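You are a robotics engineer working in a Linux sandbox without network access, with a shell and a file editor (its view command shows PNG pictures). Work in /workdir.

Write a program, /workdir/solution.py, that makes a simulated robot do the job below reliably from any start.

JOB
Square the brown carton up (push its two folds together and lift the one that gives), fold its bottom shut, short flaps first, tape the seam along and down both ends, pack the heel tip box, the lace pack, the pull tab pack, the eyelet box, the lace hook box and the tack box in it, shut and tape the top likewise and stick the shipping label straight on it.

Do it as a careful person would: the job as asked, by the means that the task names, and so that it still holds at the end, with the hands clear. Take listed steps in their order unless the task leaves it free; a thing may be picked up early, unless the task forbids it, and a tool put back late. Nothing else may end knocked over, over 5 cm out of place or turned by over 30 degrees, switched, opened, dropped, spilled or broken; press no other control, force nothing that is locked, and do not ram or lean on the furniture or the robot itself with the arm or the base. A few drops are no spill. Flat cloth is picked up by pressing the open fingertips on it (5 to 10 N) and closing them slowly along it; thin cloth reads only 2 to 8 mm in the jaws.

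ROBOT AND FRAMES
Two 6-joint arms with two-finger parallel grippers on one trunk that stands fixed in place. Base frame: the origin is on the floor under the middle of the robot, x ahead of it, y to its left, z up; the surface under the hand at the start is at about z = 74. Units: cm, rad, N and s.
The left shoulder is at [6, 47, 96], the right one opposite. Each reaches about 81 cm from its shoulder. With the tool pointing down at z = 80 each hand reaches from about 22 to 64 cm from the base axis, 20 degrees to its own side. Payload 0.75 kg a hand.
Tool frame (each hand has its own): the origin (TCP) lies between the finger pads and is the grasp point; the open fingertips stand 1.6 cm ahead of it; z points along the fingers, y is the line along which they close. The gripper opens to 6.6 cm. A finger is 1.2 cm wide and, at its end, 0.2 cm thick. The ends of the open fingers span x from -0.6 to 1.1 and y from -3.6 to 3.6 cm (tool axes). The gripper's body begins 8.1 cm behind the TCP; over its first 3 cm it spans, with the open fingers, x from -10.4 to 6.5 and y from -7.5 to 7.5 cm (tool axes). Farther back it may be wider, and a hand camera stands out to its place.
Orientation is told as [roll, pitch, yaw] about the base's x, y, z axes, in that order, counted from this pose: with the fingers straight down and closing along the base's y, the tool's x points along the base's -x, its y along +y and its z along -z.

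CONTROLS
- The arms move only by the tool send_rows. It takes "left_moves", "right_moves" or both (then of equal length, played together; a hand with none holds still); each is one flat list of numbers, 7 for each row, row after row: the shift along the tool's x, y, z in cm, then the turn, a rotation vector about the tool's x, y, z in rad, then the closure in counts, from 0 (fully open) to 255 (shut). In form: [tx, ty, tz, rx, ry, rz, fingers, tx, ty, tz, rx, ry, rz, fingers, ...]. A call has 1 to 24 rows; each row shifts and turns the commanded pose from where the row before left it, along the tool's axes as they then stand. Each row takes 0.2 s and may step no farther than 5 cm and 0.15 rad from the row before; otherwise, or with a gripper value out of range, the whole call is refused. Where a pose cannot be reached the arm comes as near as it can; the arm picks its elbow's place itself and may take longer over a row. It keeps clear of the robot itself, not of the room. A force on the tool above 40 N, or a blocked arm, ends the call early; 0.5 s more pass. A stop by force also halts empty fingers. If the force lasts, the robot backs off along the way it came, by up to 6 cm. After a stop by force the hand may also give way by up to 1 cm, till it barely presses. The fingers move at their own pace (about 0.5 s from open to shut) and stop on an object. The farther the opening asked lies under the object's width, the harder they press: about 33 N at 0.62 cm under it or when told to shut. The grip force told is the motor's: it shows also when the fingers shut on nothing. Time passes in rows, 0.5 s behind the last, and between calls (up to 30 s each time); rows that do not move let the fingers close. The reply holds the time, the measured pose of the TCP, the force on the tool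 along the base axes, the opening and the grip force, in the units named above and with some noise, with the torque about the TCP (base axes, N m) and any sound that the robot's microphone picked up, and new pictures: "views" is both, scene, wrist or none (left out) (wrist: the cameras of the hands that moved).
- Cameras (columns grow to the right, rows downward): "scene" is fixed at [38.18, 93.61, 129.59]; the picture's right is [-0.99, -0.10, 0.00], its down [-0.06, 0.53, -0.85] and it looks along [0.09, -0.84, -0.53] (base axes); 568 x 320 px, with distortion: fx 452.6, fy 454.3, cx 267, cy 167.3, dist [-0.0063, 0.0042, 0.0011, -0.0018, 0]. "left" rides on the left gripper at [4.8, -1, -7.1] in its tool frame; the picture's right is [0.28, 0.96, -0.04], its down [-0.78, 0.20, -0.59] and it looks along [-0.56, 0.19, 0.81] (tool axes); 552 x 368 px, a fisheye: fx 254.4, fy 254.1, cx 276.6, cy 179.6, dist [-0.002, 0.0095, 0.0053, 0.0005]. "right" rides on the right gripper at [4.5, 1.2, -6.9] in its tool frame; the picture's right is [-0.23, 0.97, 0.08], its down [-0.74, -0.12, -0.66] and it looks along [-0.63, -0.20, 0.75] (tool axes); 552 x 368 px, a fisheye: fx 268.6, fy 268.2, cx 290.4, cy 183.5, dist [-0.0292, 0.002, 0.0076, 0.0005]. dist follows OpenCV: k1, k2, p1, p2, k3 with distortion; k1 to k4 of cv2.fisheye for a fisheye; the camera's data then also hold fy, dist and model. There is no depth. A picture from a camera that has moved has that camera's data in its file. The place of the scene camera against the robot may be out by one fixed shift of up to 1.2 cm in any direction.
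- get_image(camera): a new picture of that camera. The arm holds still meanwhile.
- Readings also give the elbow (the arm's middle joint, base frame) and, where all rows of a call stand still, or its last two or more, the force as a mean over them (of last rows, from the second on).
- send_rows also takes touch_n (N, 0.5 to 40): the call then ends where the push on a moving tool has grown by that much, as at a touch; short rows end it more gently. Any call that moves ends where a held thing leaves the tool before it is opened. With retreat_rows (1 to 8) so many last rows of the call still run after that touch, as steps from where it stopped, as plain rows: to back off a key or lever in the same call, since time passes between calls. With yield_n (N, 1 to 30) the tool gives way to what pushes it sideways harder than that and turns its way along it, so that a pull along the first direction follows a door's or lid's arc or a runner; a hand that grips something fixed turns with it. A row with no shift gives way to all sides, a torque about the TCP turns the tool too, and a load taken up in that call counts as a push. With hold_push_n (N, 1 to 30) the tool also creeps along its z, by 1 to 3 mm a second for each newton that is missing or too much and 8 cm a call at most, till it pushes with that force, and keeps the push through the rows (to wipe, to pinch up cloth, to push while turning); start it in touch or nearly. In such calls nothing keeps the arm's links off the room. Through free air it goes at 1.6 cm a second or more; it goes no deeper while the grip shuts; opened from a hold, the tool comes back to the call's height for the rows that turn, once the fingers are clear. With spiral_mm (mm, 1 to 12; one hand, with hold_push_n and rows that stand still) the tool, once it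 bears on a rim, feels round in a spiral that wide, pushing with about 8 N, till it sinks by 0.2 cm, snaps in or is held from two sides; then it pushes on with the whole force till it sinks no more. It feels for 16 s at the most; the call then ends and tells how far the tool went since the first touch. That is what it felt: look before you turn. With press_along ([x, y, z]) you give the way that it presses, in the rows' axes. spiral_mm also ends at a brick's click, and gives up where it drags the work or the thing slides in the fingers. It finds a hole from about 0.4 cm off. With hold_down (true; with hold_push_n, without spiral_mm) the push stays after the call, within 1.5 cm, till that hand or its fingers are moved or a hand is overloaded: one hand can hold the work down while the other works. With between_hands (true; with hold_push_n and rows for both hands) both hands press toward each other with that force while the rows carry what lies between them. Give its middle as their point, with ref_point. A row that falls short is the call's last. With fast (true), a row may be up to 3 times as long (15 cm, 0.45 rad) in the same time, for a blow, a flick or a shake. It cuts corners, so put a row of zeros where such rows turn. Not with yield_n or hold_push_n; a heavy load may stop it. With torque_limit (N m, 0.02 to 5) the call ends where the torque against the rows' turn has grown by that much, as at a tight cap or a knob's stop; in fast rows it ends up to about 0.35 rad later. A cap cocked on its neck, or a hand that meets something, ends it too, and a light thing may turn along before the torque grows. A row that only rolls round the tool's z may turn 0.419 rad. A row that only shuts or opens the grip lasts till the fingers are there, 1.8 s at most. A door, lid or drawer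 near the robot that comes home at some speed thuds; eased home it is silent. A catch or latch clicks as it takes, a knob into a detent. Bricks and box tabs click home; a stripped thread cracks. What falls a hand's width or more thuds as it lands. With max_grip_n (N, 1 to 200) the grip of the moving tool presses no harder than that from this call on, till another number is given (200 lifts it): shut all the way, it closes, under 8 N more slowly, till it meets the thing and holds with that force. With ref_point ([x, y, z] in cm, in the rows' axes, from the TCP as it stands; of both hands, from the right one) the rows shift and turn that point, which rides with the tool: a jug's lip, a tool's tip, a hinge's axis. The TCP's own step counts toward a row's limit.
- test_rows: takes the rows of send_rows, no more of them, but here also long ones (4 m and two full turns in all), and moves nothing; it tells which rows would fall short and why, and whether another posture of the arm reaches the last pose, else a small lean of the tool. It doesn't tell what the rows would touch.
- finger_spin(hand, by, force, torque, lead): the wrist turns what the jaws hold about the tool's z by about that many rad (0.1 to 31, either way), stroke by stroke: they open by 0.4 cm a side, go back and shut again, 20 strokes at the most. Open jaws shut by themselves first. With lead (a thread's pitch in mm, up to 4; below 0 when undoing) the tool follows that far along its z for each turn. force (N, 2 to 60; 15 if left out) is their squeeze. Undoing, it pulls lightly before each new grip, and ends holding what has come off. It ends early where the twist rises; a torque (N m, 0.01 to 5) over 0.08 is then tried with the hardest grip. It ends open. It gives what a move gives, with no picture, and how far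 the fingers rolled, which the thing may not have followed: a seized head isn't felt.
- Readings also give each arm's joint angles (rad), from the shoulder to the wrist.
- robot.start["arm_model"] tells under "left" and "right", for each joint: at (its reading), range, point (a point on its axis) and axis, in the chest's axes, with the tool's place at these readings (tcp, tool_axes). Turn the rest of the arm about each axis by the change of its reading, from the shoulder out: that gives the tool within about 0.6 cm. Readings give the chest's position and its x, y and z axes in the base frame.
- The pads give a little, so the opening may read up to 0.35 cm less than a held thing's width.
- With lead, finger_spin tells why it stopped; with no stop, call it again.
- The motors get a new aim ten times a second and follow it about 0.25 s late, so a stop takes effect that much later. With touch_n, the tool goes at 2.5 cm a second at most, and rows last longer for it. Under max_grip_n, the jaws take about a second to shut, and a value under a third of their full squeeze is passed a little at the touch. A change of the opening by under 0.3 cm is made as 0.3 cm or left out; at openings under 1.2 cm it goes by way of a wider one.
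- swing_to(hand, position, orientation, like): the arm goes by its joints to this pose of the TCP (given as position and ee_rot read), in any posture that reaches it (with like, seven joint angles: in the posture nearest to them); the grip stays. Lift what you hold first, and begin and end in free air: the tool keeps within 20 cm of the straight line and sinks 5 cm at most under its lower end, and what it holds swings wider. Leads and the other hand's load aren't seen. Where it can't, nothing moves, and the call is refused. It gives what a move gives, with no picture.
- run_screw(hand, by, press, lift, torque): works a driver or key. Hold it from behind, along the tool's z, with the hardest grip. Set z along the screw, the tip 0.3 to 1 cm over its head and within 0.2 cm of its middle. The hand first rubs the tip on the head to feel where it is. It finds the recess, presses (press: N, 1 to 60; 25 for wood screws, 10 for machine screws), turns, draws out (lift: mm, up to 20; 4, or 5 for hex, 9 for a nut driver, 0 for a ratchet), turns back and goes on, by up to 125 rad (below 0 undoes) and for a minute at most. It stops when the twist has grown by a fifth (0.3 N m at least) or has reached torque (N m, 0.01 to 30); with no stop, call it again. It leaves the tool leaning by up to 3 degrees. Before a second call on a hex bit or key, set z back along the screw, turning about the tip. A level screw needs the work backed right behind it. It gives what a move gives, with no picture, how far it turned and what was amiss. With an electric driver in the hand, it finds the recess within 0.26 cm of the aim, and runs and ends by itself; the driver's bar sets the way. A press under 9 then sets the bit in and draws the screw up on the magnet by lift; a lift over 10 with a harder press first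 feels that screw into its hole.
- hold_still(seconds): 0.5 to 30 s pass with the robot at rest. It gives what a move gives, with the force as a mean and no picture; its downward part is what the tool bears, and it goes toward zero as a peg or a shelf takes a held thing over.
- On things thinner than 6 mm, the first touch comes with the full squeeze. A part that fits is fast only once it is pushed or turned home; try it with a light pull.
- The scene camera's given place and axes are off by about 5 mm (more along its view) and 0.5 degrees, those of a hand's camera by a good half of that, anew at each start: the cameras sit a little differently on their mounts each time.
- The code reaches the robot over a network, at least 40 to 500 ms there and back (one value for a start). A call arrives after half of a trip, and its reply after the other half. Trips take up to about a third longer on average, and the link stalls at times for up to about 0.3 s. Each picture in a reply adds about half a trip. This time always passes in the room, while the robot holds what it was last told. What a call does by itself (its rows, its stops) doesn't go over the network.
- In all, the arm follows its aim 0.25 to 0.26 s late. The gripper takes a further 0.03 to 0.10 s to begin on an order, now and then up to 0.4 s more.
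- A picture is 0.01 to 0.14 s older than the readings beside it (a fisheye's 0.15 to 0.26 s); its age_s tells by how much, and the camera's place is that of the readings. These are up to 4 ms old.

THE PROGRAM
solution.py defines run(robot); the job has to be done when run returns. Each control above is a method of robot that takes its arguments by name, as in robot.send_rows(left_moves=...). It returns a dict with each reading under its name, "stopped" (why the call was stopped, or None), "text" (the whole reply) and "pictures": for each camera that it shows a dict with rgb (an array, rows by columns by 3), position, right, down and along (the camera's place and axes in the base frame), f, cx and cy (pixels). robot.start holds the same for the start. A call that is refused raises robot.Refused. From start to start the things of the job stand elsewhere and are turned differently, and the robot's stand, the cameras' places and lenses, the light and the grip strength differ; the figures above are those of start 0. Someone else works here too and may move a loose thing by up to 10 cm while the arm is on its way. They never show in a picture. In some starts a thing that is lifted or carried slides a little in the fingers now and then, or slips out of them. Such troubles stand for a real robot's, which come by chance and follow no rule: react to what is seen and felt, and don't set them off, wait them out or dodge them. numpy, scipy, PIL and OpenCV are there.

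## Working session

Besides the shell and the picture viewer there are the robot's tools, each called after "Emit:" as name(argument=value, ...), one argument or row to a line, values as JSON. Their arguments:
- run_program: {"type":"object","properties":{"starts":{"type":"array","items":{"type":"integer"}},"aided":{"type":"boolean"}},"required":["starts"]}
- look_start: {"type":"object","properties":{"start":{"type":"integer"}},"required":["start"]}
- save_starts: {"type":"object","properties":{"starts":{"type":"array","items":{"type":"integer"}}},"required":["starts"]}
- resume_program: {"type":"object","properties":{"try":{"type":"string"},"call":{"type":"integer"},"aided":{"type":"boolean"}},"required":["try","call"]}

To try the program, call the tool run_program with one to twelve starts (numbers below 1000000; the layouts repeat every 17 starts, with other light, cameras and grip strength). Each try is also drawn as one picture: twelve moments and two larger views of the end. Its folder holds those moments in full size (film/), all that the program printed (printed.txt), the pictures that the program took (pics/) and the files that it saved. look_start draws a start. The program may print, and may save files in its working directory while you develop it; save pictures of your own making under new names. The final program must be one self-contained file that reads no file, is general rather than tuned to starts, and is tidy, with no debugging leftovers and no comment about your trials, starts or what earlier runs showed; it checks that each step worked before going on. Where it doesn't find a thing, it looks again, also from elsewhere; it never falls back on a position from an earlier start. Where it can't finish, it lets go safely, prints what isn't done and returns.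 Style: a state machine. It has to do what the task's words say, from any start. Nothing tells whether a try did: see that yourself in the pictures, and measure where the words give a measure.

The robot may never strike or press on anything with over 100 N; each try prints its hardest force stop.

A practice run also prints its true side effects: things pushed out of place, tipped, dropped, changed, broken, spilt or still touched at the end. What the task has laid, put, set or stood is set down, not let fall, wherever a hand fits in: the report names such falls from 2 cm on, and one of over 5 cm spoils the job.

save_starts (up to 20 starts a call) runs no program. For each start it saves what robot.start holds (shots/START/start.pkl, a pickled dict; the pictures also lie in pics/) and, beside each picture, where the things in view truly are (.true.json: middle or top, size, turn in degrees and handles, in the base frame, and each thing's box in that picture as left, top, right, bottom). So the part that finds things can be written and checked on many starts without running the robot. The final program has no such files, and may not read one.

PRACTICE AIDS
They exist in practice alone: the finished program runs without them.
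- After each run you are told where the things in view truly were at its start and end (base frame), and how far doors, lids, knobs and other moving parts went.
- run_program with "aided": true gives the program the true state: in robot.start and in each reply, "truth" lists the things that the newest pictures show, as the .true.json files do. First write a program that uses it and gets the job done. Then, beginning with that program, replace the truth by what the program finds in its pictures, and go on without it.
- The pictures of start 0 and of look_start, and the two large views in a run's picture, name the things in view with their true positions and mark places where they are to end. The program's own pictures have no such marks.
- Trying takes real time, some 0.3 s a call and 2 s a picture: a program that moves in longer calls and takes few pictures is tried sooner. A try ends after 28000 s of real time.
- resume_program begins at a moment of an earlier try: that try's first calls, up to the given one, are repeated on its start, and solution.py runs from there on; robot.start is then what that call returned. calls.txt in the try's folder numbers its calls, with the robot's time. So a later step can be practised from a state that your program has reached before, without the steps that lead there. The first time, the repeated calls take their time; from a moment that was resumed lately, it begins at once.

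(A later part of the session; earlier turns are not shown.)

Emit:
run_program(
  starts=[0,1,2,3,4,5,6,7,8,9,10,11],
  aided=true,
)

```text
start 0: the program ran to its end; ended at 160 s after 81 calls; force stops 0; side effects: none; picture: runs/070_start0/film.png
truly, at the start (base frame, cm): brown carton middle [41.6, 9.6, 74.2], turned -88.0 degrees; heel tip box middle [66.9, 41.7, 76.5], turned 143.0 degrees; brown carton inside top [37.1, 9.5, 82.9], turned -88.0 degrees; lace pack middle [59.4, 33.4, 75.9], turned 64.0 degrees; pull tab pack middle [72.6, 34.2, 75.8], turned 44.0 degrees; eyelet box middle [52.0, 36.4, 76.2], turned 74.0 degrees; lace hook box middle [63.9, 26.4, 76.2], turned 145.0 degrees; tack box middle [59.4, 44.3, 76.1], turned 78.0 degrees; shipping label middle [62.0, -42.8, 81.6], turned -89.0 degrees; brown carton back bottom flap middle [32.7, -7.7, 75.2], turned to 0.0 degrees (shut 90.0, open 0.0); brown carton front bottom flap middle [32.2, 9.3, 74.2], turned to 0.0 degrees (shut 90.0, open 0.0); brown carton left bottom flap middle [32.5, 12.8, 74.9], turned to 0.0 degrees (shut 90.0, open 0.0); brown carton back wall middle [42.1, -7.4, 75.2], turned to 178.0 degrees (shut 90.0, open 0.0); brown carton left wall middle [41.5, 13.1, 74.9], turned to 2.0 degrees (shut 90.0, open 0.0); brown carton back top flap middle [51.5, -7.1, 75.2], turned to 0.0 degrees (shut 90.0, open 0.0); brown carton front top flap middle [51.0, 9.9, 74.2], turned to 0.0 degrees (shut 90.0, open 0.0)
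truly, at the end (base frame, cm): heel tip box middle [66.9, 41.7, 76.5], turned 143.0 degrees; brown carton inside top [37.1, 9.5, 82.9], turned -88.0 degrees; lace pack middle [59.4, 33.4, 75.9], turned 64.0 degrees; pull tab pack middle [72.6, 34.2, 75.8], turned 44.0 degrees; eyelet box middle [52.0, 36.4, 76.2], turned 74.0 degrees; lace hook box middle [63.9, 26.4, 76.2], turned 145.0 degrees; tack box middle [59.4, 44.3, 76.1], turned 78.0 degrees; shipping label middle [62.0, -42.8, 81.6], turned -89.0 degrees; red tape gun middle [39.4, -33.4, 76.9], turned -7.0 degrees; label feeder middle [64.6, -42.8, 77.8], turned -89.0 degrees; spares board middle [62.6, 35.7, 74.3], turned -132.0 degrees; brown carton right wall middle [42.2, -10.9, 74.5], turned to 2.0 degrees (shut 90.0, open 0.0); brown carton back top flap middle [51.5, -7.1, 75.2], turned to 0.0 degrees (shut 90.0, open 0.0); brown carton back wall middle [42.1, -7.4, 75.2], turned to 178.0 degrees (shut 90.0, open 0.0); brown carton right bottom flap middle [33.2, -11.2, 74.5], turned to -0.0 degrees (shut 90.0, open 0.0); brown carton left top flap middle [50.5, 13.4, 74.9], turned to 0.0 degrees (shut 90.0, open 0.0)
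truly, parts that move: brown carton back bottom flap turns from 90 (shut) to 0 (open) degrees: 0 at the start, 0 to 0 on the way, 0 at the end; brown carton front bottom flap turns from 90 (shut) to 0 (open) degrees: 0 at the start, 0 to 0 on the way, 0 at the end; brown carton left bottom flap turns from 90 (shut) to 0 (open) degrees: 0 at the start, 0 to 0 on the way, 0 at the end; brown carton back wall turns from 90 (shut) to 0 (open) degrees: 178 at the start, 178 to 178 on the way, 178 at the end; brown carton left wall turns from 90 (shut) to 0 (open) degrees: 2 at the start, 2 to 2 on the way, 2 at the end; brown carton back top flap turns from 90 (shut) to 0 (open) degrees: 0 at the start, 0 to 0 on the way, 0 at the end; brown carton front top flap turns from 90 (shut) to 0 (open) degrees: 0 at the start, 0 to 0 on the way, 0 at the end; brown carton left top flap turns from 90 (shut) to 0 (open) degrees: 0 at the start, 0 to 0 on the way, 0 at the end

start 1: the program ran to its end; ended at 147 s after 77 calls; force stops 0; side effects: none; picture: runs/070_start1/film.png
truly, at the start (base frame, cm): brown carton middle [43.6, 16.3, 74.9], turned -77.0 degrees; heel tip box middle [27.8, 41.4, 77.2], turned 5.0 degrees; brown carton inside top [39.3, 15.4, 83.6], turned -77.0 degrees; lace pack middle [24.3, 47.4, 76.5], turned 6.0 degrees; pull tab pack middle [37.9, 46.7, 76.4], turned 49.0 degrees; eyelet box middle [41.0, 39.3, 76.9], turned 146.0 degrees; lace hook box middle [33.0, 53.5, 76.9], turned -70.0 degrees; tack box middle [32.1, 34.1, 76.8], turned 155.0 degrees; shipping label middle [73.0, -24.3, 82.3], turned -78.0 degrees; brown carton back bottom flap middle [38.2, -2.3, 75.9], turned to 0.0 degrees (shut 90.0, open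 0.0); brown carton right bottom flap middle [39.3, -5.6, 75.2], turned to -0.0 degrees (shut 90.0, open 0.0); brown carton front bottom flap middle [34.5, 14.3, 74.9], turned to 0.0 degrees (shut 90.0, open 0.0); brown carton left bottom flap middle [34.1, 17.8, 75.6], turned to 0.0 degrees (shut 90.0, open 0.0); brown carton back wall middle [47.3, -0.2, 75.9], turned to 178.0 degrees (shut 90.0, open 0.0); spares board middle [32.5, 44.2, 75.0], turned 30.0 degrees; brown carton left wall middle [42.8, 19.8, 75.6], turned to 2.0 degrees (shut 90.0, open 0.0)
truly, at the end (base frame, cm): brown carton middle [43.6, 16.3, 74.9], turned -77.0 degrees; heel tip box middle [27.8, 41.4, 77.2], turned 5.0 degrees; brown carton inside top [39.3, 15.4, 83.6], turned -77.0 degrees; lace pack middle [24.3, 47.4, 76.5], turned 6.0 degrees; pull tab pack middle [37.9, 46.7, 76.4], turned 49.0 degrees; eyelet box middle [41.0, 39.3, 76.9], turned 146.0 degrees; lace hook box middle [33.0, 53.5, 76.9], turned -70.0 degrees; tack box middle [32.1, 34.1, 76.8], turned 155.0 degrees; shipping label middle [73.0, -24.3, 82.3], turned -78.0 degrees; red tape gun middle [47.5, -21.1, 77.7], turned 33.0 degrees; spares board middle [32.5, 44.2, 75.0], turned 30.0 degrees; label feeder middle [75.6, -23.8, 78.5], turned -78.0 degrees; brown carton right top flap middle [56.9, -1.7, 75.2], turned to -0.0 degrees (shut 90.0, open 0.0); brown carton right bottom flap middle [39.3, -5.6, 75.2], turned to -0.0 degrees (shut 90.0, open 0.0); brown carton back wall middle [47.3, -0.2, 75.9], turned to 178.0 degrees (shut 90.0, open 0.0); brown carton back top flap middle [56.5, 1.8, 75.9], turned to 0.0 degrees (shut 90.0, open 0.0)
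truly, parts that move: brown carton back bottom flap turns from 90 (shut) to 0 (open) degrees: 0 at the start, 0 to 0 on the way, 0 at the end; brown carton right bottom flap turns from 90 (shut) to 0 (open) degrees: -0 at the start, -0 to -0 on the way, -0 at the end; brown carton front bottom flap turns from 90 (shut) to 0 (open) degrees: 0 at the start, 0 to 0 on the way, 0 at the end; brown carton left bottom flap turns from 90 (shut) to 0 (open) degrees: 0 at the start, 0 to 0 on the way, 0 at the end; brown carton back wall turns from 90 (shut) to 0 (open) degrees: 178 at the start, 178 to 178 on the way, 178 at the end; brown carton left wall turns from 90 (shut) to 0 (open) degrees: 2 at the start, 2 to 2 on the way, 2 at the end; brown carton left top flap turns from 90 (shut) to 0 (open) degrees: 0 at the start, 0 to 0 on the way, 0 at the end; brown carton front top flap turns from 90 (shut) to 0 (open) degrees: 0 at the start, 0 to 0 on the way, 0 at the end

start 2: the program ran to its end; ended at 187 s after 80 calls; force stops 0; side effects: none; picture: runs/070_start2/film.png
truly, at the start (base frame, cm): brown carton middle [41.2, 12.5, 74.2], turned -68.0 degrees; heel tip box middle [36.2, 32.2, 76.4], turned -55.0 degrees; brown carton inside top [37.1, 10.8, 82.9], turned -68.0 degrees; lace pack middle [32.8, 41.7, 75.8], turned -18.0 degrees; pull tab pack middle [27.6, 29.2, 75.7], turned 12.0 degrees; eyelet box middle [26.4, 37.2, 76.1], turned 135.0 degrees; lace hook box middle [42.3, 42.5, 76.1], turned 169.0 degrees; tack box middle [44.7, 34.8, 76.0], turned 39.0 degrees; shipping label middle [71.9, -32.7, 81.6], turned -95.0 degrees; brown carton front bottom flap middle [32.5, 9.0, 74.2], turned to 0.0 degrees (shut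 90.0, open 0.0); brown carton left bottom flap middle [31.5, 12.4, 74.9], turned to 0.0 degrees (shut 90.0, open 0.0); brown carton back bottom flap middle [38.9, -6.8, 75.2], turned to 0.0 degrees (shut 90.0, open 0.0); brown carton left wall middle [39.9, 15.7, 74.9], turned to 2.0 degrees (shut 90.0, open 0.0); brown carton right bottom flap middle [40.6, -9.9, 74.5], turned to -0.0 degrees (shut 90.0, open 0.0); brown carton back wall middle [47.6, -3.2, 75.2], turned to 178.0 degrees (shut 90.0, open 0.0); brown carton right wall middle [48.9, -6.5, 74.5], turned to 2.0 degrees (shut 90.0, open 0.0)
truly, at the end (base frame, cm): brown carton middle [41.2, 12.5, 74.2], turned -68.0 degrees; heel tip box middle [36.2, 32.2, 76.4], turned -55.0 degrees; lace pack middle [32.8, 41.7, 75.8], turned -18.0 degrees; pull tab pack middle [27.6, 29.2, 75.7], turned 12.0 degrees; eyelet box middle [26.4, 37.2, 76.1], turned 135.0 degrees; lace hook box middle [42.3, 42.5, 76.1], turned 169.0 degrees; tack box middle [44.7, 34.8, 76.0], turned 39.0 degrees; shipping label middle [71.9, -32.7, 81.6], turned -95.0 degrees; red tape gun middle [46.6, -34.0, 76.9], turned -9.0 degrees; spares board middle [34.7, 36.5, 74.3], turned 104.0 degrees; label feeder middle [74.5, -32.9, 77.8], turned -95.0 degrees; brown carton right wall middle [48.9, -6.5, 74.5], turned to 2.0 degrees (shut 90.0, open 0.0); brown carton right bottom flap middle [40.6, -9.9, 74.5], turned to -0.0 degrees (shut 90.0, open 0.0); brown carton back wall middle [47.6, -3.2, 75.2], turned to 178.0 degrees (shut 90.0, open 0.0); brown carton right top flap middle [57.3, -3.1, 74.5], turned to -0.0 degrees (shut 90.0, open 0.0); brown carton back bottom flap middle [38.9, -6.8, 75.2], turned to 0.0 degrees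 (shut 90.0, open 0.0)
truly, parts that move: brown carton front bottom flap turns from 90 (shut) to 0 (open) degrees: 0 at the start, 0 to 0 on the way, 0 at the end; brown carton left bottom flap turns from 90 (shut) to 0 (open) degrees: 0 at the start, 0 to 0 on the way, 0 at the end; brown carton back bottom flap turns from 90 (shut) to 0 (open) degrees: 0 at the start, 0 to 0 on the way, 0 at the end; brown carton left wall turns from 90 (shut) to 0 (open) degrees: 2 at the start, 2 to 2 on the way, 2 at the end; brown carton right bottom flap turns from 90 (shut) to 0 (open) degrees: -0 at the start, -0 to -0 on the way, -0 at the end; brown carton back wall turns from 90 (shut) to 0 (open) degrees: 178 at the start, 178 to 178 on the way, 178 at the end; brown carton right wall turns from 90 (shut) to 0 (open) degrees: 2 at the start, 2 to 2 on the way, 2 at the end; brown carton left top flap turns from 90 (shut) to 0 (open) degrees: 0 at the start, 0 to 0 on the way, 0 at the end

start 3: the program ran to its end; ended at 175 s after 81 calls; force stops 0; side effects: none; picture: runs/070_start3/film.png
truly, at the start (base frame, cm): brown carton middle [44.0, 9.2, 74.8], turned -90.0 degrees; heel tip box middle [63.6, 41.4, 76.9], turned 78.0 degrees; brown carton inside top [39.5, 9.2, 83.5], turned -90.0 degrees; lace pack middle [52.8, 44.0, 76.5], turned -23.0 degrees; pull tab pack middle [61.2, 32.9, 76.3], turned -13.0 degrees; eyelet box middle [49.2, 34.3, 76.7], turned -102.0 degrees; lace hook box middle [52.1, 51.6, 76.7], turned -94.0 degrees; tack box middle [62.6, 50.8, 76.6], turned 62.0 degrees; shipping label middle [72.4, -27.5, 82.1], turned -101.0 degrees; brown carton back bottom flap middle [34.5, -7.8, 75.8], turned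 to 0.0 degrees (shut 90.0, open 0.0); brown carton back wall middle [43.9, -7.8, 75.8], turned to 178.0 degrees (shut 90.0, open 0.0); brown carton front bottom flap middle [34.6, 9.2, 74.8], turned to 0.0 degrees (shut 90.0, open 0.0); brown carton left bottom flap middle [35.0, 12.7, 75.5], turned to 0.0 degrees (shut 90.0, open 0.0); brown carton left wall middle [44.0, 12.7, 75.5], turned to 2.0 degrees (shut 90.0, open 0.0); brown carton back top flap middle [53.3, -7.9, 75.8], turned to 0.0 degrees (shut 90.0, open 0.0); brown carton front top flap middle [53.4, 9.1, 74.8], turned to 0.0 degrees (shut 90.0, open 0.0)
truly, at the end (base frame, cm): brown carton middle [44.0, 9.2, 74.8], turned -90.0 degrees; heel tip box middle [63.6, 41.4, 76.9], turned 78.0 degrees; brown carton inside top [39.5, 9.2, 83.5], turned -90.0 degrees; lace pack middle [52.8, 44.0, 76.5], turned -23.0 degrees; pull tab pack middle [61.2, 32.9, 76.3], turned -13.0 degrees; eyelet box middle [49.2, 34.3, 76.7], turned -102.0 degrees; lace hook box middle [52.1, 51.6, 76.7], turned -94.0 degrees; tack box middle [62.6, 50.8, 76.6], turned 62.0 degrees; shipping label middle [72.4, -27.5, 82.1], turned -101.0 degrees; red tape gun middle [49.2, -26.8, 77.5], turned -11.0 degrees; spares board middle [57.7, 42.3, 74.9], turned 174.0 degrees; brown carton back top flap middle [53.3, -7.9, 75.8], turned to 0.0 degrees (shut 90.0, open 0.0); brown carton right wall middle [43.9, -11.4, 75.1], turned to 2.0 degrees (shut 90.0, open 0.0); label feeder middle [75.0, -28.0, 78.4], turned -101.0 degrees; brown carton back wall middle [43.9, -7.8, 75.8], turned to 178.0 degrees (shut 90.0, open 0.0); brown carton back bottom flap middle [34.5, -7.8, 75.8], turned to 0.0 degrees (shut 90.0, open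 0.0)
truly, parts that move: brown carton back bottom flap turns from 90 (shut) to 0 (open) degrees: 0 at the start, 0 to 0 on the way, 0 at the end; brown carton back wall turns from 90 (shut) to 0 (open) degrees: 178 at the start, 178 to 178 on the way, 178 at the end; brown carton front bottom flap turns from 90 (shut) to 0 (open) degrees: 0 at the start, 0 to 0 on the way, 0 at the end; brown carton left bottom flap turns from 90 (shut) to 0 (open) degrees: 0 at the start, 0 to 0 on the way, 0 at the end; brown carton left wall turns from 90 (shut) to 0 (open) degrees: 2 at the start, 2 to 2 on the way, 2 at the end; brown carton back top flap turns from 90 (shut) to 0 (open) degrees: 0 at the start, 0 to 0 on the way, 0 at the end; brown carton front top flap turns from 90 (shut) to 0 (open) degrees: 0 at the start, 0 to 0 on the way, 0 at the end; brown carton left top flap turns from 90 (shut) to 0 (open) degrees: 0 at the start, 0 to 0 on the way, 0 at the end

start 4: the program ran to its end; ended at 175 s after 78 calls; force stops 0; side effects: none; picture: runs/070_start4/film.png
truly, at the start (base frame, cm): brown carton middle [50.0, 11.5, 74.9], turned -107.0 degrees; heel tip box middle [66.9, 30.1, 77.1], turned 53.0 degrees; brown carton inside top [45.7, 12.8, 83.6], turned -107.0 degrees; lace pack middle [65.6, 40.6, 76.6], turned -86.0 degrees; pull tab pack middle [58.7, 31.2, 76.4], turned 83.0 degrees; eyelet box middle [57.4, 41.4, 76.9], turned -148.0 degrees; lace hook box middle [72.4, 41.0, 76.9], turned 9.0 degrees; tack box middle [75.5, 29.6, 76.8], turned 78.0 degrees; shipping label middle [66.8, -41.2, 82.2], turned -96.0 degrees; brown carton back bottom flap middle [36.0, -1.9, 75.9], turned to 0.0 degrees (shut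 90.0, open 0.0); brown carton right bottom flap middle [35.3, -5.4, 75.2], turned to -0.0 degrees (shut 90.0, open 0.0); brown carton back wall middle [44.9, -4.7, 75.9], turned to 178.0 degrees (shut 90.0, open 0.0); brown carton back top flap middle [53.9, -7.5, 75.9], turned to 0.0 degrees (shut 90.0, open 0.0); brown carton front bottom flap middle [41.0, 14.3, 74.9], turned to 0.0 degrees (shut 90.0, open 0.0); brown carton left bottom flap middle [42.5, 17.5, 75.6], turned to 0.0 degrees (shut 90.0, open 0.0); brown carton left wall middle [51.1, 14.8, 75.6], turned to 2.0 degrees (shut 90.0, open 0.0)
truly, at the end (base frame, cm): brown carton middle [50.0, 11.5, 74.9], turned -107.0 degrees; heel tip box middle [66.9, 30.1, 77.1], turned 53.0 degrees; brown carton inside top [45.7, 12.8, 83.6], turned -107.0 degrees; lace pack middle [65.6, 40.6, 76.6], turned -86.0 degrees; pull tab pack middle [58.7, 31.2, 76.4], turned 83.0 degrees; eyelet box middle [57.4, 41.4, 76.9], turned -148.0 degrees; lace hook box middle [72.4, 41.0, 76.9], turned 9.0 degrees; tack box middle [75.5, 29.6, 76.8], turned 78.0 degrees; shipping label middle [66.8, -41.2, 82.2], turned -96.0 degrees; red tape gun middle [45.0, -34.1, 77.6], turned 19.0 degrees; spares board middle [66.2, 35.6, 75.0], turned 97.0 degrees; label feeder middle [69.4, -41.5, 78.5], turned -96.0 degrees; brown carton left bottom flap middle [42.5, 17.5, 75.6], turned to 0.0 degrees (shut 90.0, open 0.0); brown carton left wall middle [51.1, 14.8, 75.6], turned to 2.0 degrees (shut 90.0, open 0.0); brown carton front bottom flap middle [41.0, 14.3, 74.9], turned to 0.0 degrees (shut 90.0, open 0.0); brown carton left top flap middle [59.6, 12.1, 75.6], turned to 0.0 degrees (shut 90.0, open 0.0)
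truly, parts that move: brown carton back bottom flap turns from 90 (shut) to 0 (open) degrees: 0 at the start, 0 to 0 on the way, 0 at the end; brown carton right bottom flap turns from 90 (shut) to 0 (open) degrees: -0 at the start, -0 to -0 on the way, -0 at the end; brown carton back wall turns from 90 (shut) to 0 (open) degrees: 178 at the start, 178 to 178 on the way, 178 at the end; brown carton back top flap turns from 90 (shut) to 0 (open) degrees: 0 at the start, 0 to 0 on the way, 0 at the end; brown carton front bottom flap turns from 90 (shut) to 0 (open) degrees: 0 at the start, 0 to 0 on the way, 0 at the end; brown carton left bottom flap turns from 90 (shut) to 0 (open) degrees: 0 at the start, 0 to 0 on the way, 0 at the end; brown carton left wall turns from 90 (shut) to 0 (open) degrees: 2 at the start, 2 to 2 on the way, 2 at the end; brown carton left top flap turns from 90 (shut) to 0 (open) degrees: 0 at the start, 0 to 0 on the way, 0 at the end

start 5: the program ran to its end; ended at 145 s after 76 calls; force stops 0; side effects: none; picture: runs/070_start5/film.png
truly, at the start (base frame, cm): brown carton middle [42.7, 4.2, 74.4], turned -98.0 degrees; heel tip box middle [54.4, 40.7, 76.5], turned 25.0 degrees; brown carton inside top [38.3, 4.8, 83.1], turned -98.0 degrees; lace pack middle [43.9, 37.4, 76.0], turned -160.0 degrees; pull tab pack middle [56.5, 32.9, 75.9], turned 22.0 degrees; eyelet box middle [52.6, 47.8, 76.2], turned 138.0 degrees; lace hook box middle [44.2, 29.9, 76.2], turned -51.0 degrees; tack box middle [41.1, 43.4, 76.2], turned -111.0 degrees; shipping label middle [76.8, -35.9, 81.7], turned -56.0 degrees; brown carton front bottom flap middle [33.4, 5.5, 74.4], turned to 0.0 degrees (shut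 90.0, open 0.0); brown carton back bottom flap middle [31.0, -11.3, 75.4], turned to 0.0 degrees (shut 90.0, open 0.0); brown carton back wall middle [40.3, -12.6, 75.4], turned to 178.0 degrees (shut 90.0, open 0.0); brown carton left bottom flap middle [34.3, 8.9, 75.1], turned to 0.0 degrees (shut 90.0, open 0.0); brown carton left wall middle [43.2, 7.7, 75.1], turned to 2.0 degrees (shut 90.0, open 0.0); brown carton front top flap middle [52.0, 2.8, 74.4], turned to 0.0 degrees (shut 90.0, open 0.0); brown carton back top flap middle [49.6, -14.0, 75.4], turned to 0.0 degrees (shut 90.0, open 0.0)
truly, at the end (base frame, cm): brown carton middle [42.7, 4.2, 74.4], turned -98.0 degrees; heel tip box middle [54.4, 40.7, 76.5], turned 25.0 degrees; brown carton inside top [38.3, 4.8, 83.1], turned -98.0 degrees; lace pack middle [43.9, 37.4, 76.0], turned -160.0 degrees; pull tab pack middle [56.5, 32.9, 75.9], turned 22.0 degrees; eyelet box middle [52.6, 47.8, 76.2], turned 138.0 degrees; lace hook box middle [44.2, 29.9, 76.2], turned -51.0 degrees; tack box middle [41.1, 43.4, 76.2], turned -111.0 degrees; shipping label middle [76.8, -35.9, 81.7], turned -56.0 degrees; spares board middle [48.4, 38.0, 74.5], turned -160.0 degrees; red tape gun middle [53.1, -35.5, 77.1], turned 43.0 degrees; label feeder middle [78.9, -34.4, 78.0], turned -56.0 degrees; brown carton left bottom flap middle [34.3, 8.9, 75.1], turned to 0.0 degrees (shut 90.0, open 0.0); brown carton left wall middle [43.2, 7.7, 75.1], turned to 2.0 degrees (shut 90.0, open 0.0); brown carton right top flap middle [48.7, -17.4, 74.7], turned to -0.0 degrees (shut 90.0, open 0.0); brown carton left top flap middle [52.1, 6.4, 75.1], turned to 0.0 degrees (shut 90.0, open 0.0)
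truly, parts that move: brown carton front bottom flap turns from 90 (shut) to 0 (open) degrees: 0 at the start, 0 to 0 on the way, 0 at the end; brown carton back bottom flap turns from 90 (shut) to 0 (open) degrees: 0 at the start, 0 to 0 on the way, 0 at the end; brown carton back wall turns from 90 (shut) to 0 (open) degrees: 178 at the start, 178 to 178 on the way, 178 at the end; brown carton left bottom flap turns from 90 (shut) to 0 (open) degrees: 0 at the start, 0 to 0 on the way, 0 at the end; brown carton left wall turns from 90 (shut) to 0 (open) degrees: 2 at the start, 2 to 2 on the way, 2 at the end; brown carton front top flap turns from 90 (shut) to 0 (open) degrees: 0 at the start, 0 to 0 on the way, 0 at the end; brown carton back top flap turns from 90 (shut) to 0 (open) degrees: 0 at the start, 0 to 0 on the way, 0 at the end; brown carton right wall turns from 90 (shut) to 0 (open) degrees: 2 at the start, 2 to 2 on the way, 2 at the end

start 6: the program ran to its end; ended at 151 s after 80 calls; force stops 0; side effects: none; picture: runs/070_start6/film.png
truly, at the start (base frame, cm): brown carton middle [34.5, 18.2, 73.8], turned -72.0 degrees; heel tip box middle [35.0, 46.7, 75.9], turned -81.0 degrees; brown carton inside top [30.3, 16.8, 82.5], turned -72.0 degrees; lace pack middle [43.7, 48.0, 75.6], turned -6.0 degrees; pull tab pack middle [33.4, 55.6, 75.4], turned -150.0 degrees; eyelet box middle [45.6, 57.7, 75.6], turned 49.0 degrees; lace hook box middle [45.3, 40.2, 75.6], turned 60.0 degrees; tack box middle [35.0, 39.5, 75.6], turned -3.0 degrees; shipping label middle [64.0, -24.4, 81.2], turned -61.0 degrees; brown carton back bottom flap middle [30.7, -0.8, 74.8], turned to 0.0 degrees (shut 90.0, open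 0.0); brown carton back wall middle [39.7, 2.0, 74.8], turned to 178.0 degrees (shut 90.0, open 0.0); brown carton front bottom flap middle [25.6, 15.3, 73.8], turned to 0.0 degrees (shut 90.0, open 0.0); brown carton left bottom flap middle [24.9, 18.8, 74.5], turned to 0.0 degrees (shut 90.0, open 0.0); brown carton back top flap middle [48.6, 4.9, 74.8], turned to 0.0 degrees (shut 90.0, open 0.0); brown carton left wall middle [33.4, 21.5, 74.5], turned to 2.0 degrees (shut 90.0, open 0.0); brown carton front top flap middle [43.4, 21.0, 73.8], turned to 0.0 degrees (shut 90.0, open 0.0)
truly, at the end (base frame, cm): brown carton middle [34.5, 18.2, 73.8], turned -72.0 degrees; heel tip box middle [35.0, 46.7, 75.9], turned -81.0 degrees; brown carton inside top [30.3, 16.8, 82.5], turned -72.0 degrees; lace pack middle [43.7, 48.0, 75.6], turned -6.0 degrees; pull tab pack middle [33.4, 55.6, 75.4], turned -150.0 degrees; eyelet box middle [45.6, 57.7, 75.6], turned 49.0 degrees; lace hook box middle [45.3, 40.2, 75.6], turned 60.0 degrees; tack box middle [35.0, 39.5, 75.6], turned -3.0 degrees; shipping label middle [64.0, -24.4, 81.2], turned -61.0 degrees; spares board middle [39.6, 48.1, 74.0], turned -1.0 degrees; label feeder middle [66.3, -23.1, 77.4], turned -61.0 degrees; red tape gun middle [38.9, -28.1, 76.6], turned 78.0 degrees; brown carton right top flap middle [49.3, 1.4, 74.1], turned to -0.0 degrees (shut 90.0, open 0.0); brown carton right wall middle [40.7, -1.4, 74.1], turned to 2.0 degrees (shut 90.0, open 0.0); brown carton back top flap middle [48.6, 4.9, 74.8], turned to 0.0 degrees (shut 90.0, open 0.0); brown carton back wall middle [39.7, 2.0, 74.8], turned to 178.0 degrees (shut 90.0, open 0.0)
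truly, parts that move: brown carton back bottom flap turns from 90 (shut) to 0 (open) degrees: 0 at the start, 0 to 0 on the way, 0 at the end; brown carton back wall turns from 90 (shut) to 0 (open) degrees: 178 at the start, 178 to 178 on the way, 178 at the end; brown carton front bottom flap turns from 90 (shut) to 0 (open) degrees: 0 at the start, 0 to 0 on the way, 0 at the end; brown carton left bottom flap turns from 90 (shut) to 0 (open) degrees: 0 at the start, 0 to 0 on the way, 0 at the end; brown carton back top flap turns from 90 (shut) to 0 (open) degrees: 0 at the start, 0 to 0 on the way, 0 at the end; brown carton left wall turns from 90 (shut) to 0 (open) degrees: 2 at the start, 2 to 2 on the way, 2 at the end; brown carton front top flap turns from 90 (shut) to 0 (open) degrees: 0 at the start, 0 to 0 on the way, 0 at the end; brown carton left top flap turns from 90 (shut) to 0 (open) degrees: 0 at the start, 0 to 0 on the way, 0 at the end

start 7: the program ran to its end; ended at 150 s after 76 calls; force stops 0; side effects: none; picture: runs/070_start7/film.png
truly, at the start (base frame, cm): brown carton middle [42.8, -1.3, 73.6], turned -71.0 degrees; heel tip box middle [50.0, 27.8, 75.8], turned 80.0 degrees; brown carton inside top [38.6, -2.8, 82.2], turned -71.0 degrees; lace pack middle [43.2, 35.3, 75.3], turned -54.0 degrees; pull tab pack middle [42.0, 23.4, 75.1], turned 147.0 degrees; eyelet box middle [46.8, 41.9, 75.5], turned 34.0 degrees; lace hook box middle [35.5, 29.6, 75.5], turned -12.0 degrees; tack box middle [56.1, 33.9, 75.4], turned 58.0 degrees; shipping label middle [76.2, -35.3, 80.9], turned -49.0 degrees; spares board middle [44.9, 32.3, 73.7], turned 138.0 degrees; brown carton left wall middle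 [41.7, 2.0, 74.3], turned to 2.0 degrees (shut 90.0, open 0.0); brown carton left bottom flap middle [33.2, -0.9, 74.3], turned to 0.0 degrees (shut 90.0, open 0.0); brown carton left top flap middle [50.2, 4.9, 74.3], turned to 0.0 degrees (shut 90.0, open 0.0); brown carton front bottom flap middle [33.9, -4.4, 73.6], turned to 0.0 degrees (shut 90.0, open 0.0); brown carton front top flap middle [51.7, 1.7, 73.6], turned to 0.0 degrees (shut 90.0, open 0.0); brown carton back bottom flap middle [39.5, -20.4, 74.6], turned to 0.0 degrees (shut 90.0, open 0.0)
truly, at the end (base frame, cm): brown carton middle [42.8, -1.3, 73.6], turned -71.0 degrees; heel tip box middle [50.0, 27.8, 75.8], turned 80.0 degrees; brown carton inside top [38.6, -2.8, 82.2], turned -71.0 degrees; lace pack middle [43.2, 35.3, 75.3], turned -54.0 degrees; pull tab pack middle [42.0, 23.4, 75.1], turned 147.0 degrees; eyelet box middle [46.8, 41.9, 75.5], turned 34.0 degrees; lace hook box middle [35.5, 29.6, 75.5], turned -12.0 degrees; tack box middle [56.1, 33.9, 75.4], turned 58.0 degrees; shipping label middle [76.2, -35.3, 80.9], turned -49.0 degrees; spares board middle [44.9, 32.3, 73.7], turned 138.0 degrees; red tape gun middle [52.9, -37.2, 76.3], turned -7.0 degrees; label feeder middle [78.1, -33.6, 77.1], turned -49.0 degrees; brown carton right top flap middle [58.0, -17.8, 73.9], turned to -0.0 degrees (shut 90.0, open 0.0); brown carton left top flap middle [50.2, 4.9, 74.3], turned to 0.0 degrees (shut 90.0, open 0.0); brown carton left wall middle [41.7, 2.0, 74.3], turned to 2.0 degrees (shut 90.0, open 0.0); brown carton right bottom flap middle [41.0, -23.6, 73.9], turned to -0.0 degrees (shut 90.0, open 0.0)
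truly, parts that move: brown carton left wall turns from 90 (shut) to 0 (open) degrees: 2 at the start, 2 to 2 on the way, 2 at the end; brown carton left bottom flap turns from 90 (shut) to 0 (open) degrees: 0 at the start, 0 to 0 on the way, 0 at the end; brown carton left top flap turns from 90 (shut) to 0 (open) degrees: 0 at the start, 0 to 0 on the way, 0 at the end; brown carton front bottom flap turns from 90 (shut) to 0 (open) degrees: 0 at the start, 0 to 0 on the way, 0 at the end; brown carton front top flap turns from 90 (shut) to 0 (open) degrees: 0 at the start, 0 to 0 on the way, 0 at the end; brown carton back bottom flap turns from 90 (shut) to 0 (open) degrees: 0 at the start, 0 to 0 on the way, 0 at the end; brown carton back wall turns from 90 (shut) to 0 (open) degrees: 178 at the start, 178 to 178 on the way, 178 at the end; brown carton right bottom flap turns from 90 (shut) to 0 (open) degrees: -0 at the start, -0 to -0 on the way, -0 at the end

start 8: the program ran to its end; ended at 145 s after 80 calls; force stops 0; side effects: none; picture: runs/070_start8/film.png
truly, at the start (base frame, cm): brown carton middle [43.1, -5.7, 74.8], turned -76.0 degrees; heel tip box middle [51.2, 27.6, 77.0], turned -154.0 degrees; brown carton inside top [38.8, -6.7, 83.4], turned -76.0 degrees; lace pack middle [60.8, 33.3, 76.5], turned 24.0 degrees; pull tab pack middle [48.0, 36.4, 76.3], turned 0.0 degrees; eyelet box middle [52.6, 19.5, 76.8], turned 25.0 degrees; lace hook box middle [62.3, 26.0, 76.8], turned 16.0 degrees; tack box middle [58.5, 41.5, 76.7], turned 172.0 degrees; shipping label middle [77.7, -36.2, 82.1], turned -86.0 degrees; brown carton left bottom flap middle [33.6, -4.4, 75.4], turned to 0.0 degrees (shut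 90.0, open 0.0); brown carton front bottom flap middle [34.0, -7.9, 74.8], turned to 0.0 degrees (shut 90.0, open 0.0); brown carton left wall middle [42.3, -2.2, 75.4], turned to 2.0 degrees (shut 90.0, open 0.0); brown carton back bottom flap middle [38.0, -24.4, 75.7], turned to 0.0 degrees (shut 90.0, open 0.0); brown carton back wall middle [47.1, -22.2, 75.7], turned to 178.0 degrees (shut 90.0, open 0.0); brown carton right bottom flap middle [39.2, -27.7, 75.1], turned to -0.0 degrees (shut 90.0, open 0.0); brown carton left top flap middle [51.0, -0.1, 75.4], turned to 0.0 degrees (shut 90.0, open 0.0)
truly, at the end (base frame, cm): brown carton middle [43.1, -5.7, 74.8], turned -76.0 degrees; heel tip box middle [51.2, 27.6, 77.0], turned -154.0 degrees; brown carton inside top [38.8, -6.7, 83.4], turned -76.0 degrees; lace pack middle [60.8, 33.3, 76.5], turned 24.0 degrees; pull tab pack middle [48.0, 36.4, 76.3], turned 0.0 degrees; eyelet box middle [52.6, 19.5, 76.8], turned 25.0 degrees; lace hook box middle [62.3, 26.0, 76.8], turned 16.0 degrees; tack box middle [58.5, 41.5, 76.7], turned 172.0 degrees; shipping label middle [77.7, -36.2, 82.1], turned -86.0 degrees; spares board middle [55.3, 31.1, 74.9], turned 19.0 degrees; red tape gun middle [54.3, -41.7, 77.5], turned -11.0 degrees; label feeder middle [80.3, -36.0, 78.3], turned -86.0 degrees; brown carton right top flap middle [56.7, -23.5, 75.1], turned to -0.0 degrees (shut 90.0, open 0.0); brown carton right wall middle [48.0, -25.6, 75.1], turned to 2.0 degrees (shut 90.0, open 0.0); brown carton back top flap middle [56.2, -20.0, 75.7], turned to 0.0 degrees (shut 90.0, open 0.0); brown carton back wall middle [47.1, -22.2, 75.7], turned to 178.0 degrees (shut 90.0, open 0.0)
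truly, parts that move: brown carton left bottom flap turns from 90 (shut) to 0 (open) degrees: 0 at the start, 0 to 0 on the way, 0 at the end; brown carton front bottom flap turns from 90 (shut) to 0 (open) degrees: 0 at the start, 0 to 0 on the way, 0 at the end; brown carton left wall turns from 90 (shut) to 0 (open) degrees: 2 at the start, 2 to 2 on the way, 2 at the end; brown carton back bottom flap turns from 90 (shut) to 0 (open) degrees: 0 at the start, 0 to 0 on the way, 0 at the end; brown carton back wall turns from 90 (shut) to 0 (open) degrees: 178 at the start, 178 to 178 on the way, 178 at the end; brown carton right bottom flap turns from 90 (shut) to 0 (open) degrees: -0 at the start, -0 to -0 on the way, -0 at the end; brown carton left top flap turns from 90 (shut) to 0 (open) degrees: 0 at the start, 0 to 0 on the way, 0 at the end; brown carton right wall turns from 90 (shut) to 0 (open) degrees: 2 at the start, 2 to 2 on the way, 2 at the end

start 9: the program ran to its end; ended at 155 s after 77 calls; force stops 0; side effects: none; picture: runs/070_start9/film.png
truly, at the start (base frame, cm): heel tip box middle [55.4, 37.1, 77.3], turned 87.0 degrees; brown carton inside top [44.6, 6.0, 83.8], turned -114.0 degrees; lace pack middle [63.2, 42.3, 76.7], turned 118.0 degrees; pull tab pack middle [62.8, 28.6, 76.6], turned 56.0 degrees; eyelet box middle [54.2, 25.3, 77.0], turned 92.0 degrees; lace hook box middle [48.9, 31.9, 77.0], turned 143.0 degrees; tack box middle [69.3, 35.2, 76.9], turned -46.0 degrees; shipping label middle [63.6, -45.3, 82.4], turned -127.0 degrees; brown carton back bottom flap middle [33.1, -7.4, 76.1], turned to 0.0 degrees (shut 90.0, open 0.0); brown carton back wall middle [41.6, -11.3, 76.1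], turned to 178.0 degrees (shut 90.0, open 0.0); brown carton front bottom flap middle [40.1, 8.1, 75.1], turned to 0.0 degrees (shut 90.0, open 0.0); brown carton left bottom flap middle [41.9, 11.1, 75.8], turned to 0.0 degrees (shut 90.0, open 0.0); brown carton back top flap middle [50.2, -15.2, 76.1], turned to 0.0 degrees (shut 90.0, open 0.0); brown carton left wall middle [50.1, 7.4, 75.8], turned to 2.0 degrees (shut 90.0, open 0.0); brown carton front top flap middle [57.2, 0.3, 75.1], turned to 0.0 degrees (shut 90.0, open 0.0); brown carton left top flap middle [58.3, 3.7, 75.8], turned to 0.0 degrees (shut 90.0, open 0.0)
truly, at the end (base frame, cm): brown carton middle [48.7, 4.2, 75.1], turned -114.0 degrees; heel tip box middle [55.4, 37.1, 77.3], turned 87.0 degrees; brown carton inside top [44.6, 6.0, 83.8], turned -114.0 degrees; lace pack middle [63.2, 42.3, 76.7], turned 118.0 degrees; pull tab pack middle [62.8, 28.6, 76.6], turned 56.0 degrees; eyelet box middle [54.2, 25.3, 77.0], turned 92.0 degrees; lace hook box middle [48.9, 31.9, 77.0], turned 143.0 degrees; tack box middle [69.3, 35.2, 76.9], turned -46.0 degrees; shipping label middle [63.6, -45.3, 82.4], turned -127.0 degrees; red tape gun middle [37.6, -36.7, 77.8], turned 24.0 degrees; spares board middle [58.7, 32.9, 75.2], turned -52.0 degrees; label feeder middle [65.6, -46.9, 78.7], turned -127.0 degrees; brown carton right top flap middle [48.4, -18.2, 75.4], turned to -0.0 degrees (shut 90.0, open 0.0); brown carton back top flap middle [50.2, -15.2, 76.1], turned to 0.0 degrees (shut 90.0, open 0.0); brown carton back wall middle [41.6, -11.3, 76.1], turned to 178.0 degrees (shut 90.0, open 0.0); brown carton left bottom flap middle [41.9, 11.1, 75.8], turned to 0.0 degrees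 (shut 90.0, open 0.0)
truly, parts that move: brown carton back bottom flap turns from 90 (shut) to 0 (open) degrees: 0 at the start, 0 to 0 on the way, 0 at the end; brown carton back wall turns from 90 (shut) to 0 (open) degrees: 178 at the start, 178 to 178 on the way, 178 at the end; brown carton front bottom flap turns from 90 (shut) to 0 (open) degrees: 0 at the start, 0 to 0 on the way, 0 at the end; brown carton left bottom flap turns from 90 (shut) to 0 (open) degrees: 0 at the start, 0 to 0 on the way, 0 at the end; brown carton back top flap turns from 90 (shut) to 0 (open) degrees: 0 at the start, 0 to 0 on the way, 0 at the end; brown carton left wall turns from 90 (shut) to 0 (open) degrees: 2 at the start, 2 to 2 on the way, 2 at the end; brown carton front top flap turns from 90 (shut) to 0 (open) degrees: 0 at the start, 0 to 0 on the way, 0 at the end; brown carton left top flap turns from 90 (shut) to 0 (open) degrees: 0 at the start, 0 to 0 on the way, 0 at the end

start 10: the program ran to its end; ended at 154 s after 77 calls; force stops 0; side effects: none; picture: runs/070_start10/film.png
truly, at the start (base frame, cm): brown carton middle [43.0, -0.9, 74.6], turned -78.0 degrees; heel tip box middle [44.1, 29.1, 76.8], turned -49.0 degrees; brown carton inside top [38.7, -1.8, 83.2], turned -78.0 degrees; lace pack middle [33.4, 27.9, 76.2], turned -41.0 degrees; pull tab pack middle [42.2, 20.2, 76.0], turned -22.0 degrees; eyelet box middle [33.3, 20.7, 76.5], turned -24.0 degrees; lace hook box middle [32.5, 36.3, 76.5], turned -107.0 degrees; tack box middle [43.2, 37.4, 76.4], turned 39.0 degrees; shipping label middle [76.2, -33.3, 81.9], turned -100.0 degrees; spares board middle [38.4, 28.5, 74.7], turned -174.0 degrees;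 brown carton left bottom flap middle [33.5, 0.7, 75.2], turned to 0.0 degrees (shut 90.0, open 0.0); brown carton front bottom flap middle [33.8, -2.9, 74.6], turned to 0.0 degrees (shut 90.0, open 0.0); brown carton left wall middle [42.3, 2.5, 75.2], turned to 2.0 degrees (shut 90.0, open 0.0); brown carton left top flap middle [51.1, 4.4, 75.2], turned to 0.0 degrees (shut 90.0, open 0.0); brown carton back bottom flap middle [37.4, -19.5, 75.5], turned to 0.0 degrees (shut 90.0, open 0.0); brown carton right bottom flap middle [38.5, -22.8, 74.9], turned to -0.0 degrees (shut 90.0, open 0.0)
truly, at the end (base frame, cm): brown carton middle [43.0, -0.9, 74.6], turned -78.0 degrees; heel tip box middle [44.1, 29.1, 76.8], turned -49.0 degrees; brown carton inside top [38.7, -1.8, 83.2], turned -78.0 degrees; lace pack middle [33.4, 27.9, 76.2], turned -41.0 degrees; pull tab pack middle [42.2, 20.2, 76.0], turned -22.0 degrees; eyelet box middle [33.3, 20.7, 76.5], turned -24.0 degrees; lace hook box middle [32.5, 36.3, 76.5], turned -107.0 degrees; tack box middle [43.2, 37.4, 76.4], turned 39.0 degrees; shipping label middle [76.2, -33.3, 81.9], turned -100.0 degrees; red tape gun middle [52.9, -38.0, 77.3], turned 58.0 degrees; spares board middle [38.4, 28.5, 74.7], turned -174.0 degrees; brown carton right top flap middle [56.1, -19.1, 74.9], turned to -0.0 degrees (shut 90.0, open 0.0); brown carton right wall middle [47.3, -21.0, 74.9], turned to 2.0 degrees (shut 90.0, open 0.0); brown carton back top flap middle [55.7, -15.6, 75.5], turned to 0.0 degrees (shut 90.0, open 0.0); brown carton back wall middle [46.6, -17.5, 75.5], turned to 178.0 degrees (shut 90.0, open 0.0); label feeder middle [78.8, -33.8, 78.1], turned -100.0 degrees
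truly, parts that move: brown carton left bottom flap turns from 90 (shut) to 0 (open) degrees: 0 at the start, 0 to 0 on the way, 0 at the end; brown carton front bottom flap turns from 90 (shut) to 0 (open) degrees: 0 at the start, 0 to 0 on the way, 0 at the end; brown carton left wall turns from 90 (shut) to 0 (open) degrees: 2 at the start, 2 to 2 on the way, 2 at the end; brown carton left top flap turns from 90 (shut) to 0 (open) degrees: 0 at the start, 0 to 0 on the way, 0 at the end; brown carton back bottom flap turns from 90 (shut) to 0 (open) degrees: 0 at the start, 0 to 0 on the way, 0 at the end; brown carton right bottom flap turns from 90 (shut) to 0 (open) degrees: -0 at the start, -0 to -0 on the way, -0 at the end; brown carton back wall turns from 90 (shut) to 0 (open) degrees: 178 at the start, 178 to 178 on the way, 178 at the end; brown carton right wall turns from 90 (shut) to 0 (open) degrees: 2 at the start, 2 to 2 on the way, 2 at the end

start 11: the program ran to its end; ended at 156 s after 77 calls; force stops 0; side effects: none; picture: runs/070_start11/film.png
truly, at the start (base frame, cm): brown carton middle [37.2, 7.3, 73.2], turned -60.0 degrees; heel tip box middle [36.0, 38.8, 75.3], turned -174.0 degrees; brown carton inside top [33.3, 5.0, 81.9], turned -60.0 degrees; lace pack middle [46.0, 40.8, 75.0], turned 178.0 degrees; pull tab pack middle [37.1, 47.8, 74.8], turned -163.0 degrees; eyelet box middle [46.6, 50.5, 75.1], turned -10.0 degrees; lace hook box middle [47.6, 33.8, 75.1], turned 79.0 degrees; tack box middle [37.7, 31.2, 75.0], turned -37.0 degrees; shipping label middle [73.4, -31.1, 80.6], turned -56.0 degrees; brown carton left bottom flap middle [27.6, 5.8, 73.9], turned to 0.0 degrees (shut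 90.0, open 0.0); brown carton front bottom flap middle [29.1, 2.5, 73.2], turned to 0.0 degrees (shut 90.0, open 0.0); brown carton left wall middle [35.4, 10.3, 73.9], turned to 2.0 degrees (shut 90.0, open 0.0); brown carton back bottom flap middle [37.7, -12.1, 74.2], turned to 0.0 degrees (shut 90.0, open 0.0); brown carton back wall middle [45.8, -7.4, 74.2], turned to 178.0 degrees (shut 90.0, open 0.0); brown carton left top flap middle [43.2, 14.8, 73.9], turned to 0.0 degrees (shut 90.0, open 0.0); brown carton front top flap middle [45.3, 12.0, 73.2], turned to 0.0 degrees (shut 90.0, open 0.0)
truly, at the end (base frame, cm): brown carton middle [37.2, 7.3, 73.2], turned -60.0 degrees; heel tip box middle [36.0, 38.8, 75.3], turned -174.0 degrees; brown carton inside top [33.3, 5.0, 81.9], turned -60.0 degrees; lace pack middle [46.0, 40.8, 75.0], turned 178.0 degrees; pull tab pack middle [37.1, 47.8, 74.8], turned -163.0 degrees; eyelet box middle [46.6, 50.5, 75.1], turned -10.0 degrees; lace hook box middle [47.6, 33.8, 75.1], turned 79.0 degrees; tack box middle [37.7, 31.2, 75.0], turned -37.0 degrees; shipping label middle [73.4, -31.1, 80.6], turned -56.0 degrees; red tape gun middle [50.1, -33.7, 76.0], turned 39.0 degrees; spares board middle [42.2, 40.8, 73.3], turned 8.0 degrees; label feeder middle [75.6, -29.7, 76.8], turned -56.0 degrees; brown carton right bottom flap middle [39.8, -15.0, 73.5], turned to -0.0 degrees (shut 90.0, open 0.0); brown carton back bottom flap middle [37.7, -12.1, 74.2], turned to 0.0 degrees (shut 90.0, open 0.0); brown carton back wall middle [45.8, -7.4, 74.2], turned to 178.0 degrees (shut 90.0, open 0.0); brown carton right top flap middle [55.3, -5.9, 73.5], turned to -0.0 degrees (shut 90.0, open 0.0)
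truly, parts that move: brown carton left bottom flap turns from 90 (shut) to 0 (open) degrees: 0 at the start, 0 to 0 on the way, 0 at the end; brown carton front bottom flap turns from 90 (shut) to 0 (open) degrees: 0 at the start, 0 to 0 on the way, 0 at the end; brown carton left wall turns from 90 (shut) to 0 (open) degrees: 2 at the start, 2 to 2 on the way, 2 at the end; brown carton back bottom flap turns from 90 (shut) to 0 (open) degrees: 0 at the start, 0 to 0 on the way, 0 at the end; brown carton back wall turns from 90 (shut) to 0 (open) degrees: 178 at the start, 178 to 178 on the way, 178 at the end; brown carton left top flap turns from 90 (shut) to 0 (open) degrees: 0 at the start, 0 to 0 on the way, 0 at the end; brown carton front top flap turns from 90 (shut) to 0 (open) degrees: 0 at the start, 0 to 0 on the way, 0 at the end; brown carton right bottom flap turns from 90 (shut) to 0 (open) degrees: -0 at the start, -0 to -0 on the way, -0 at the end
```

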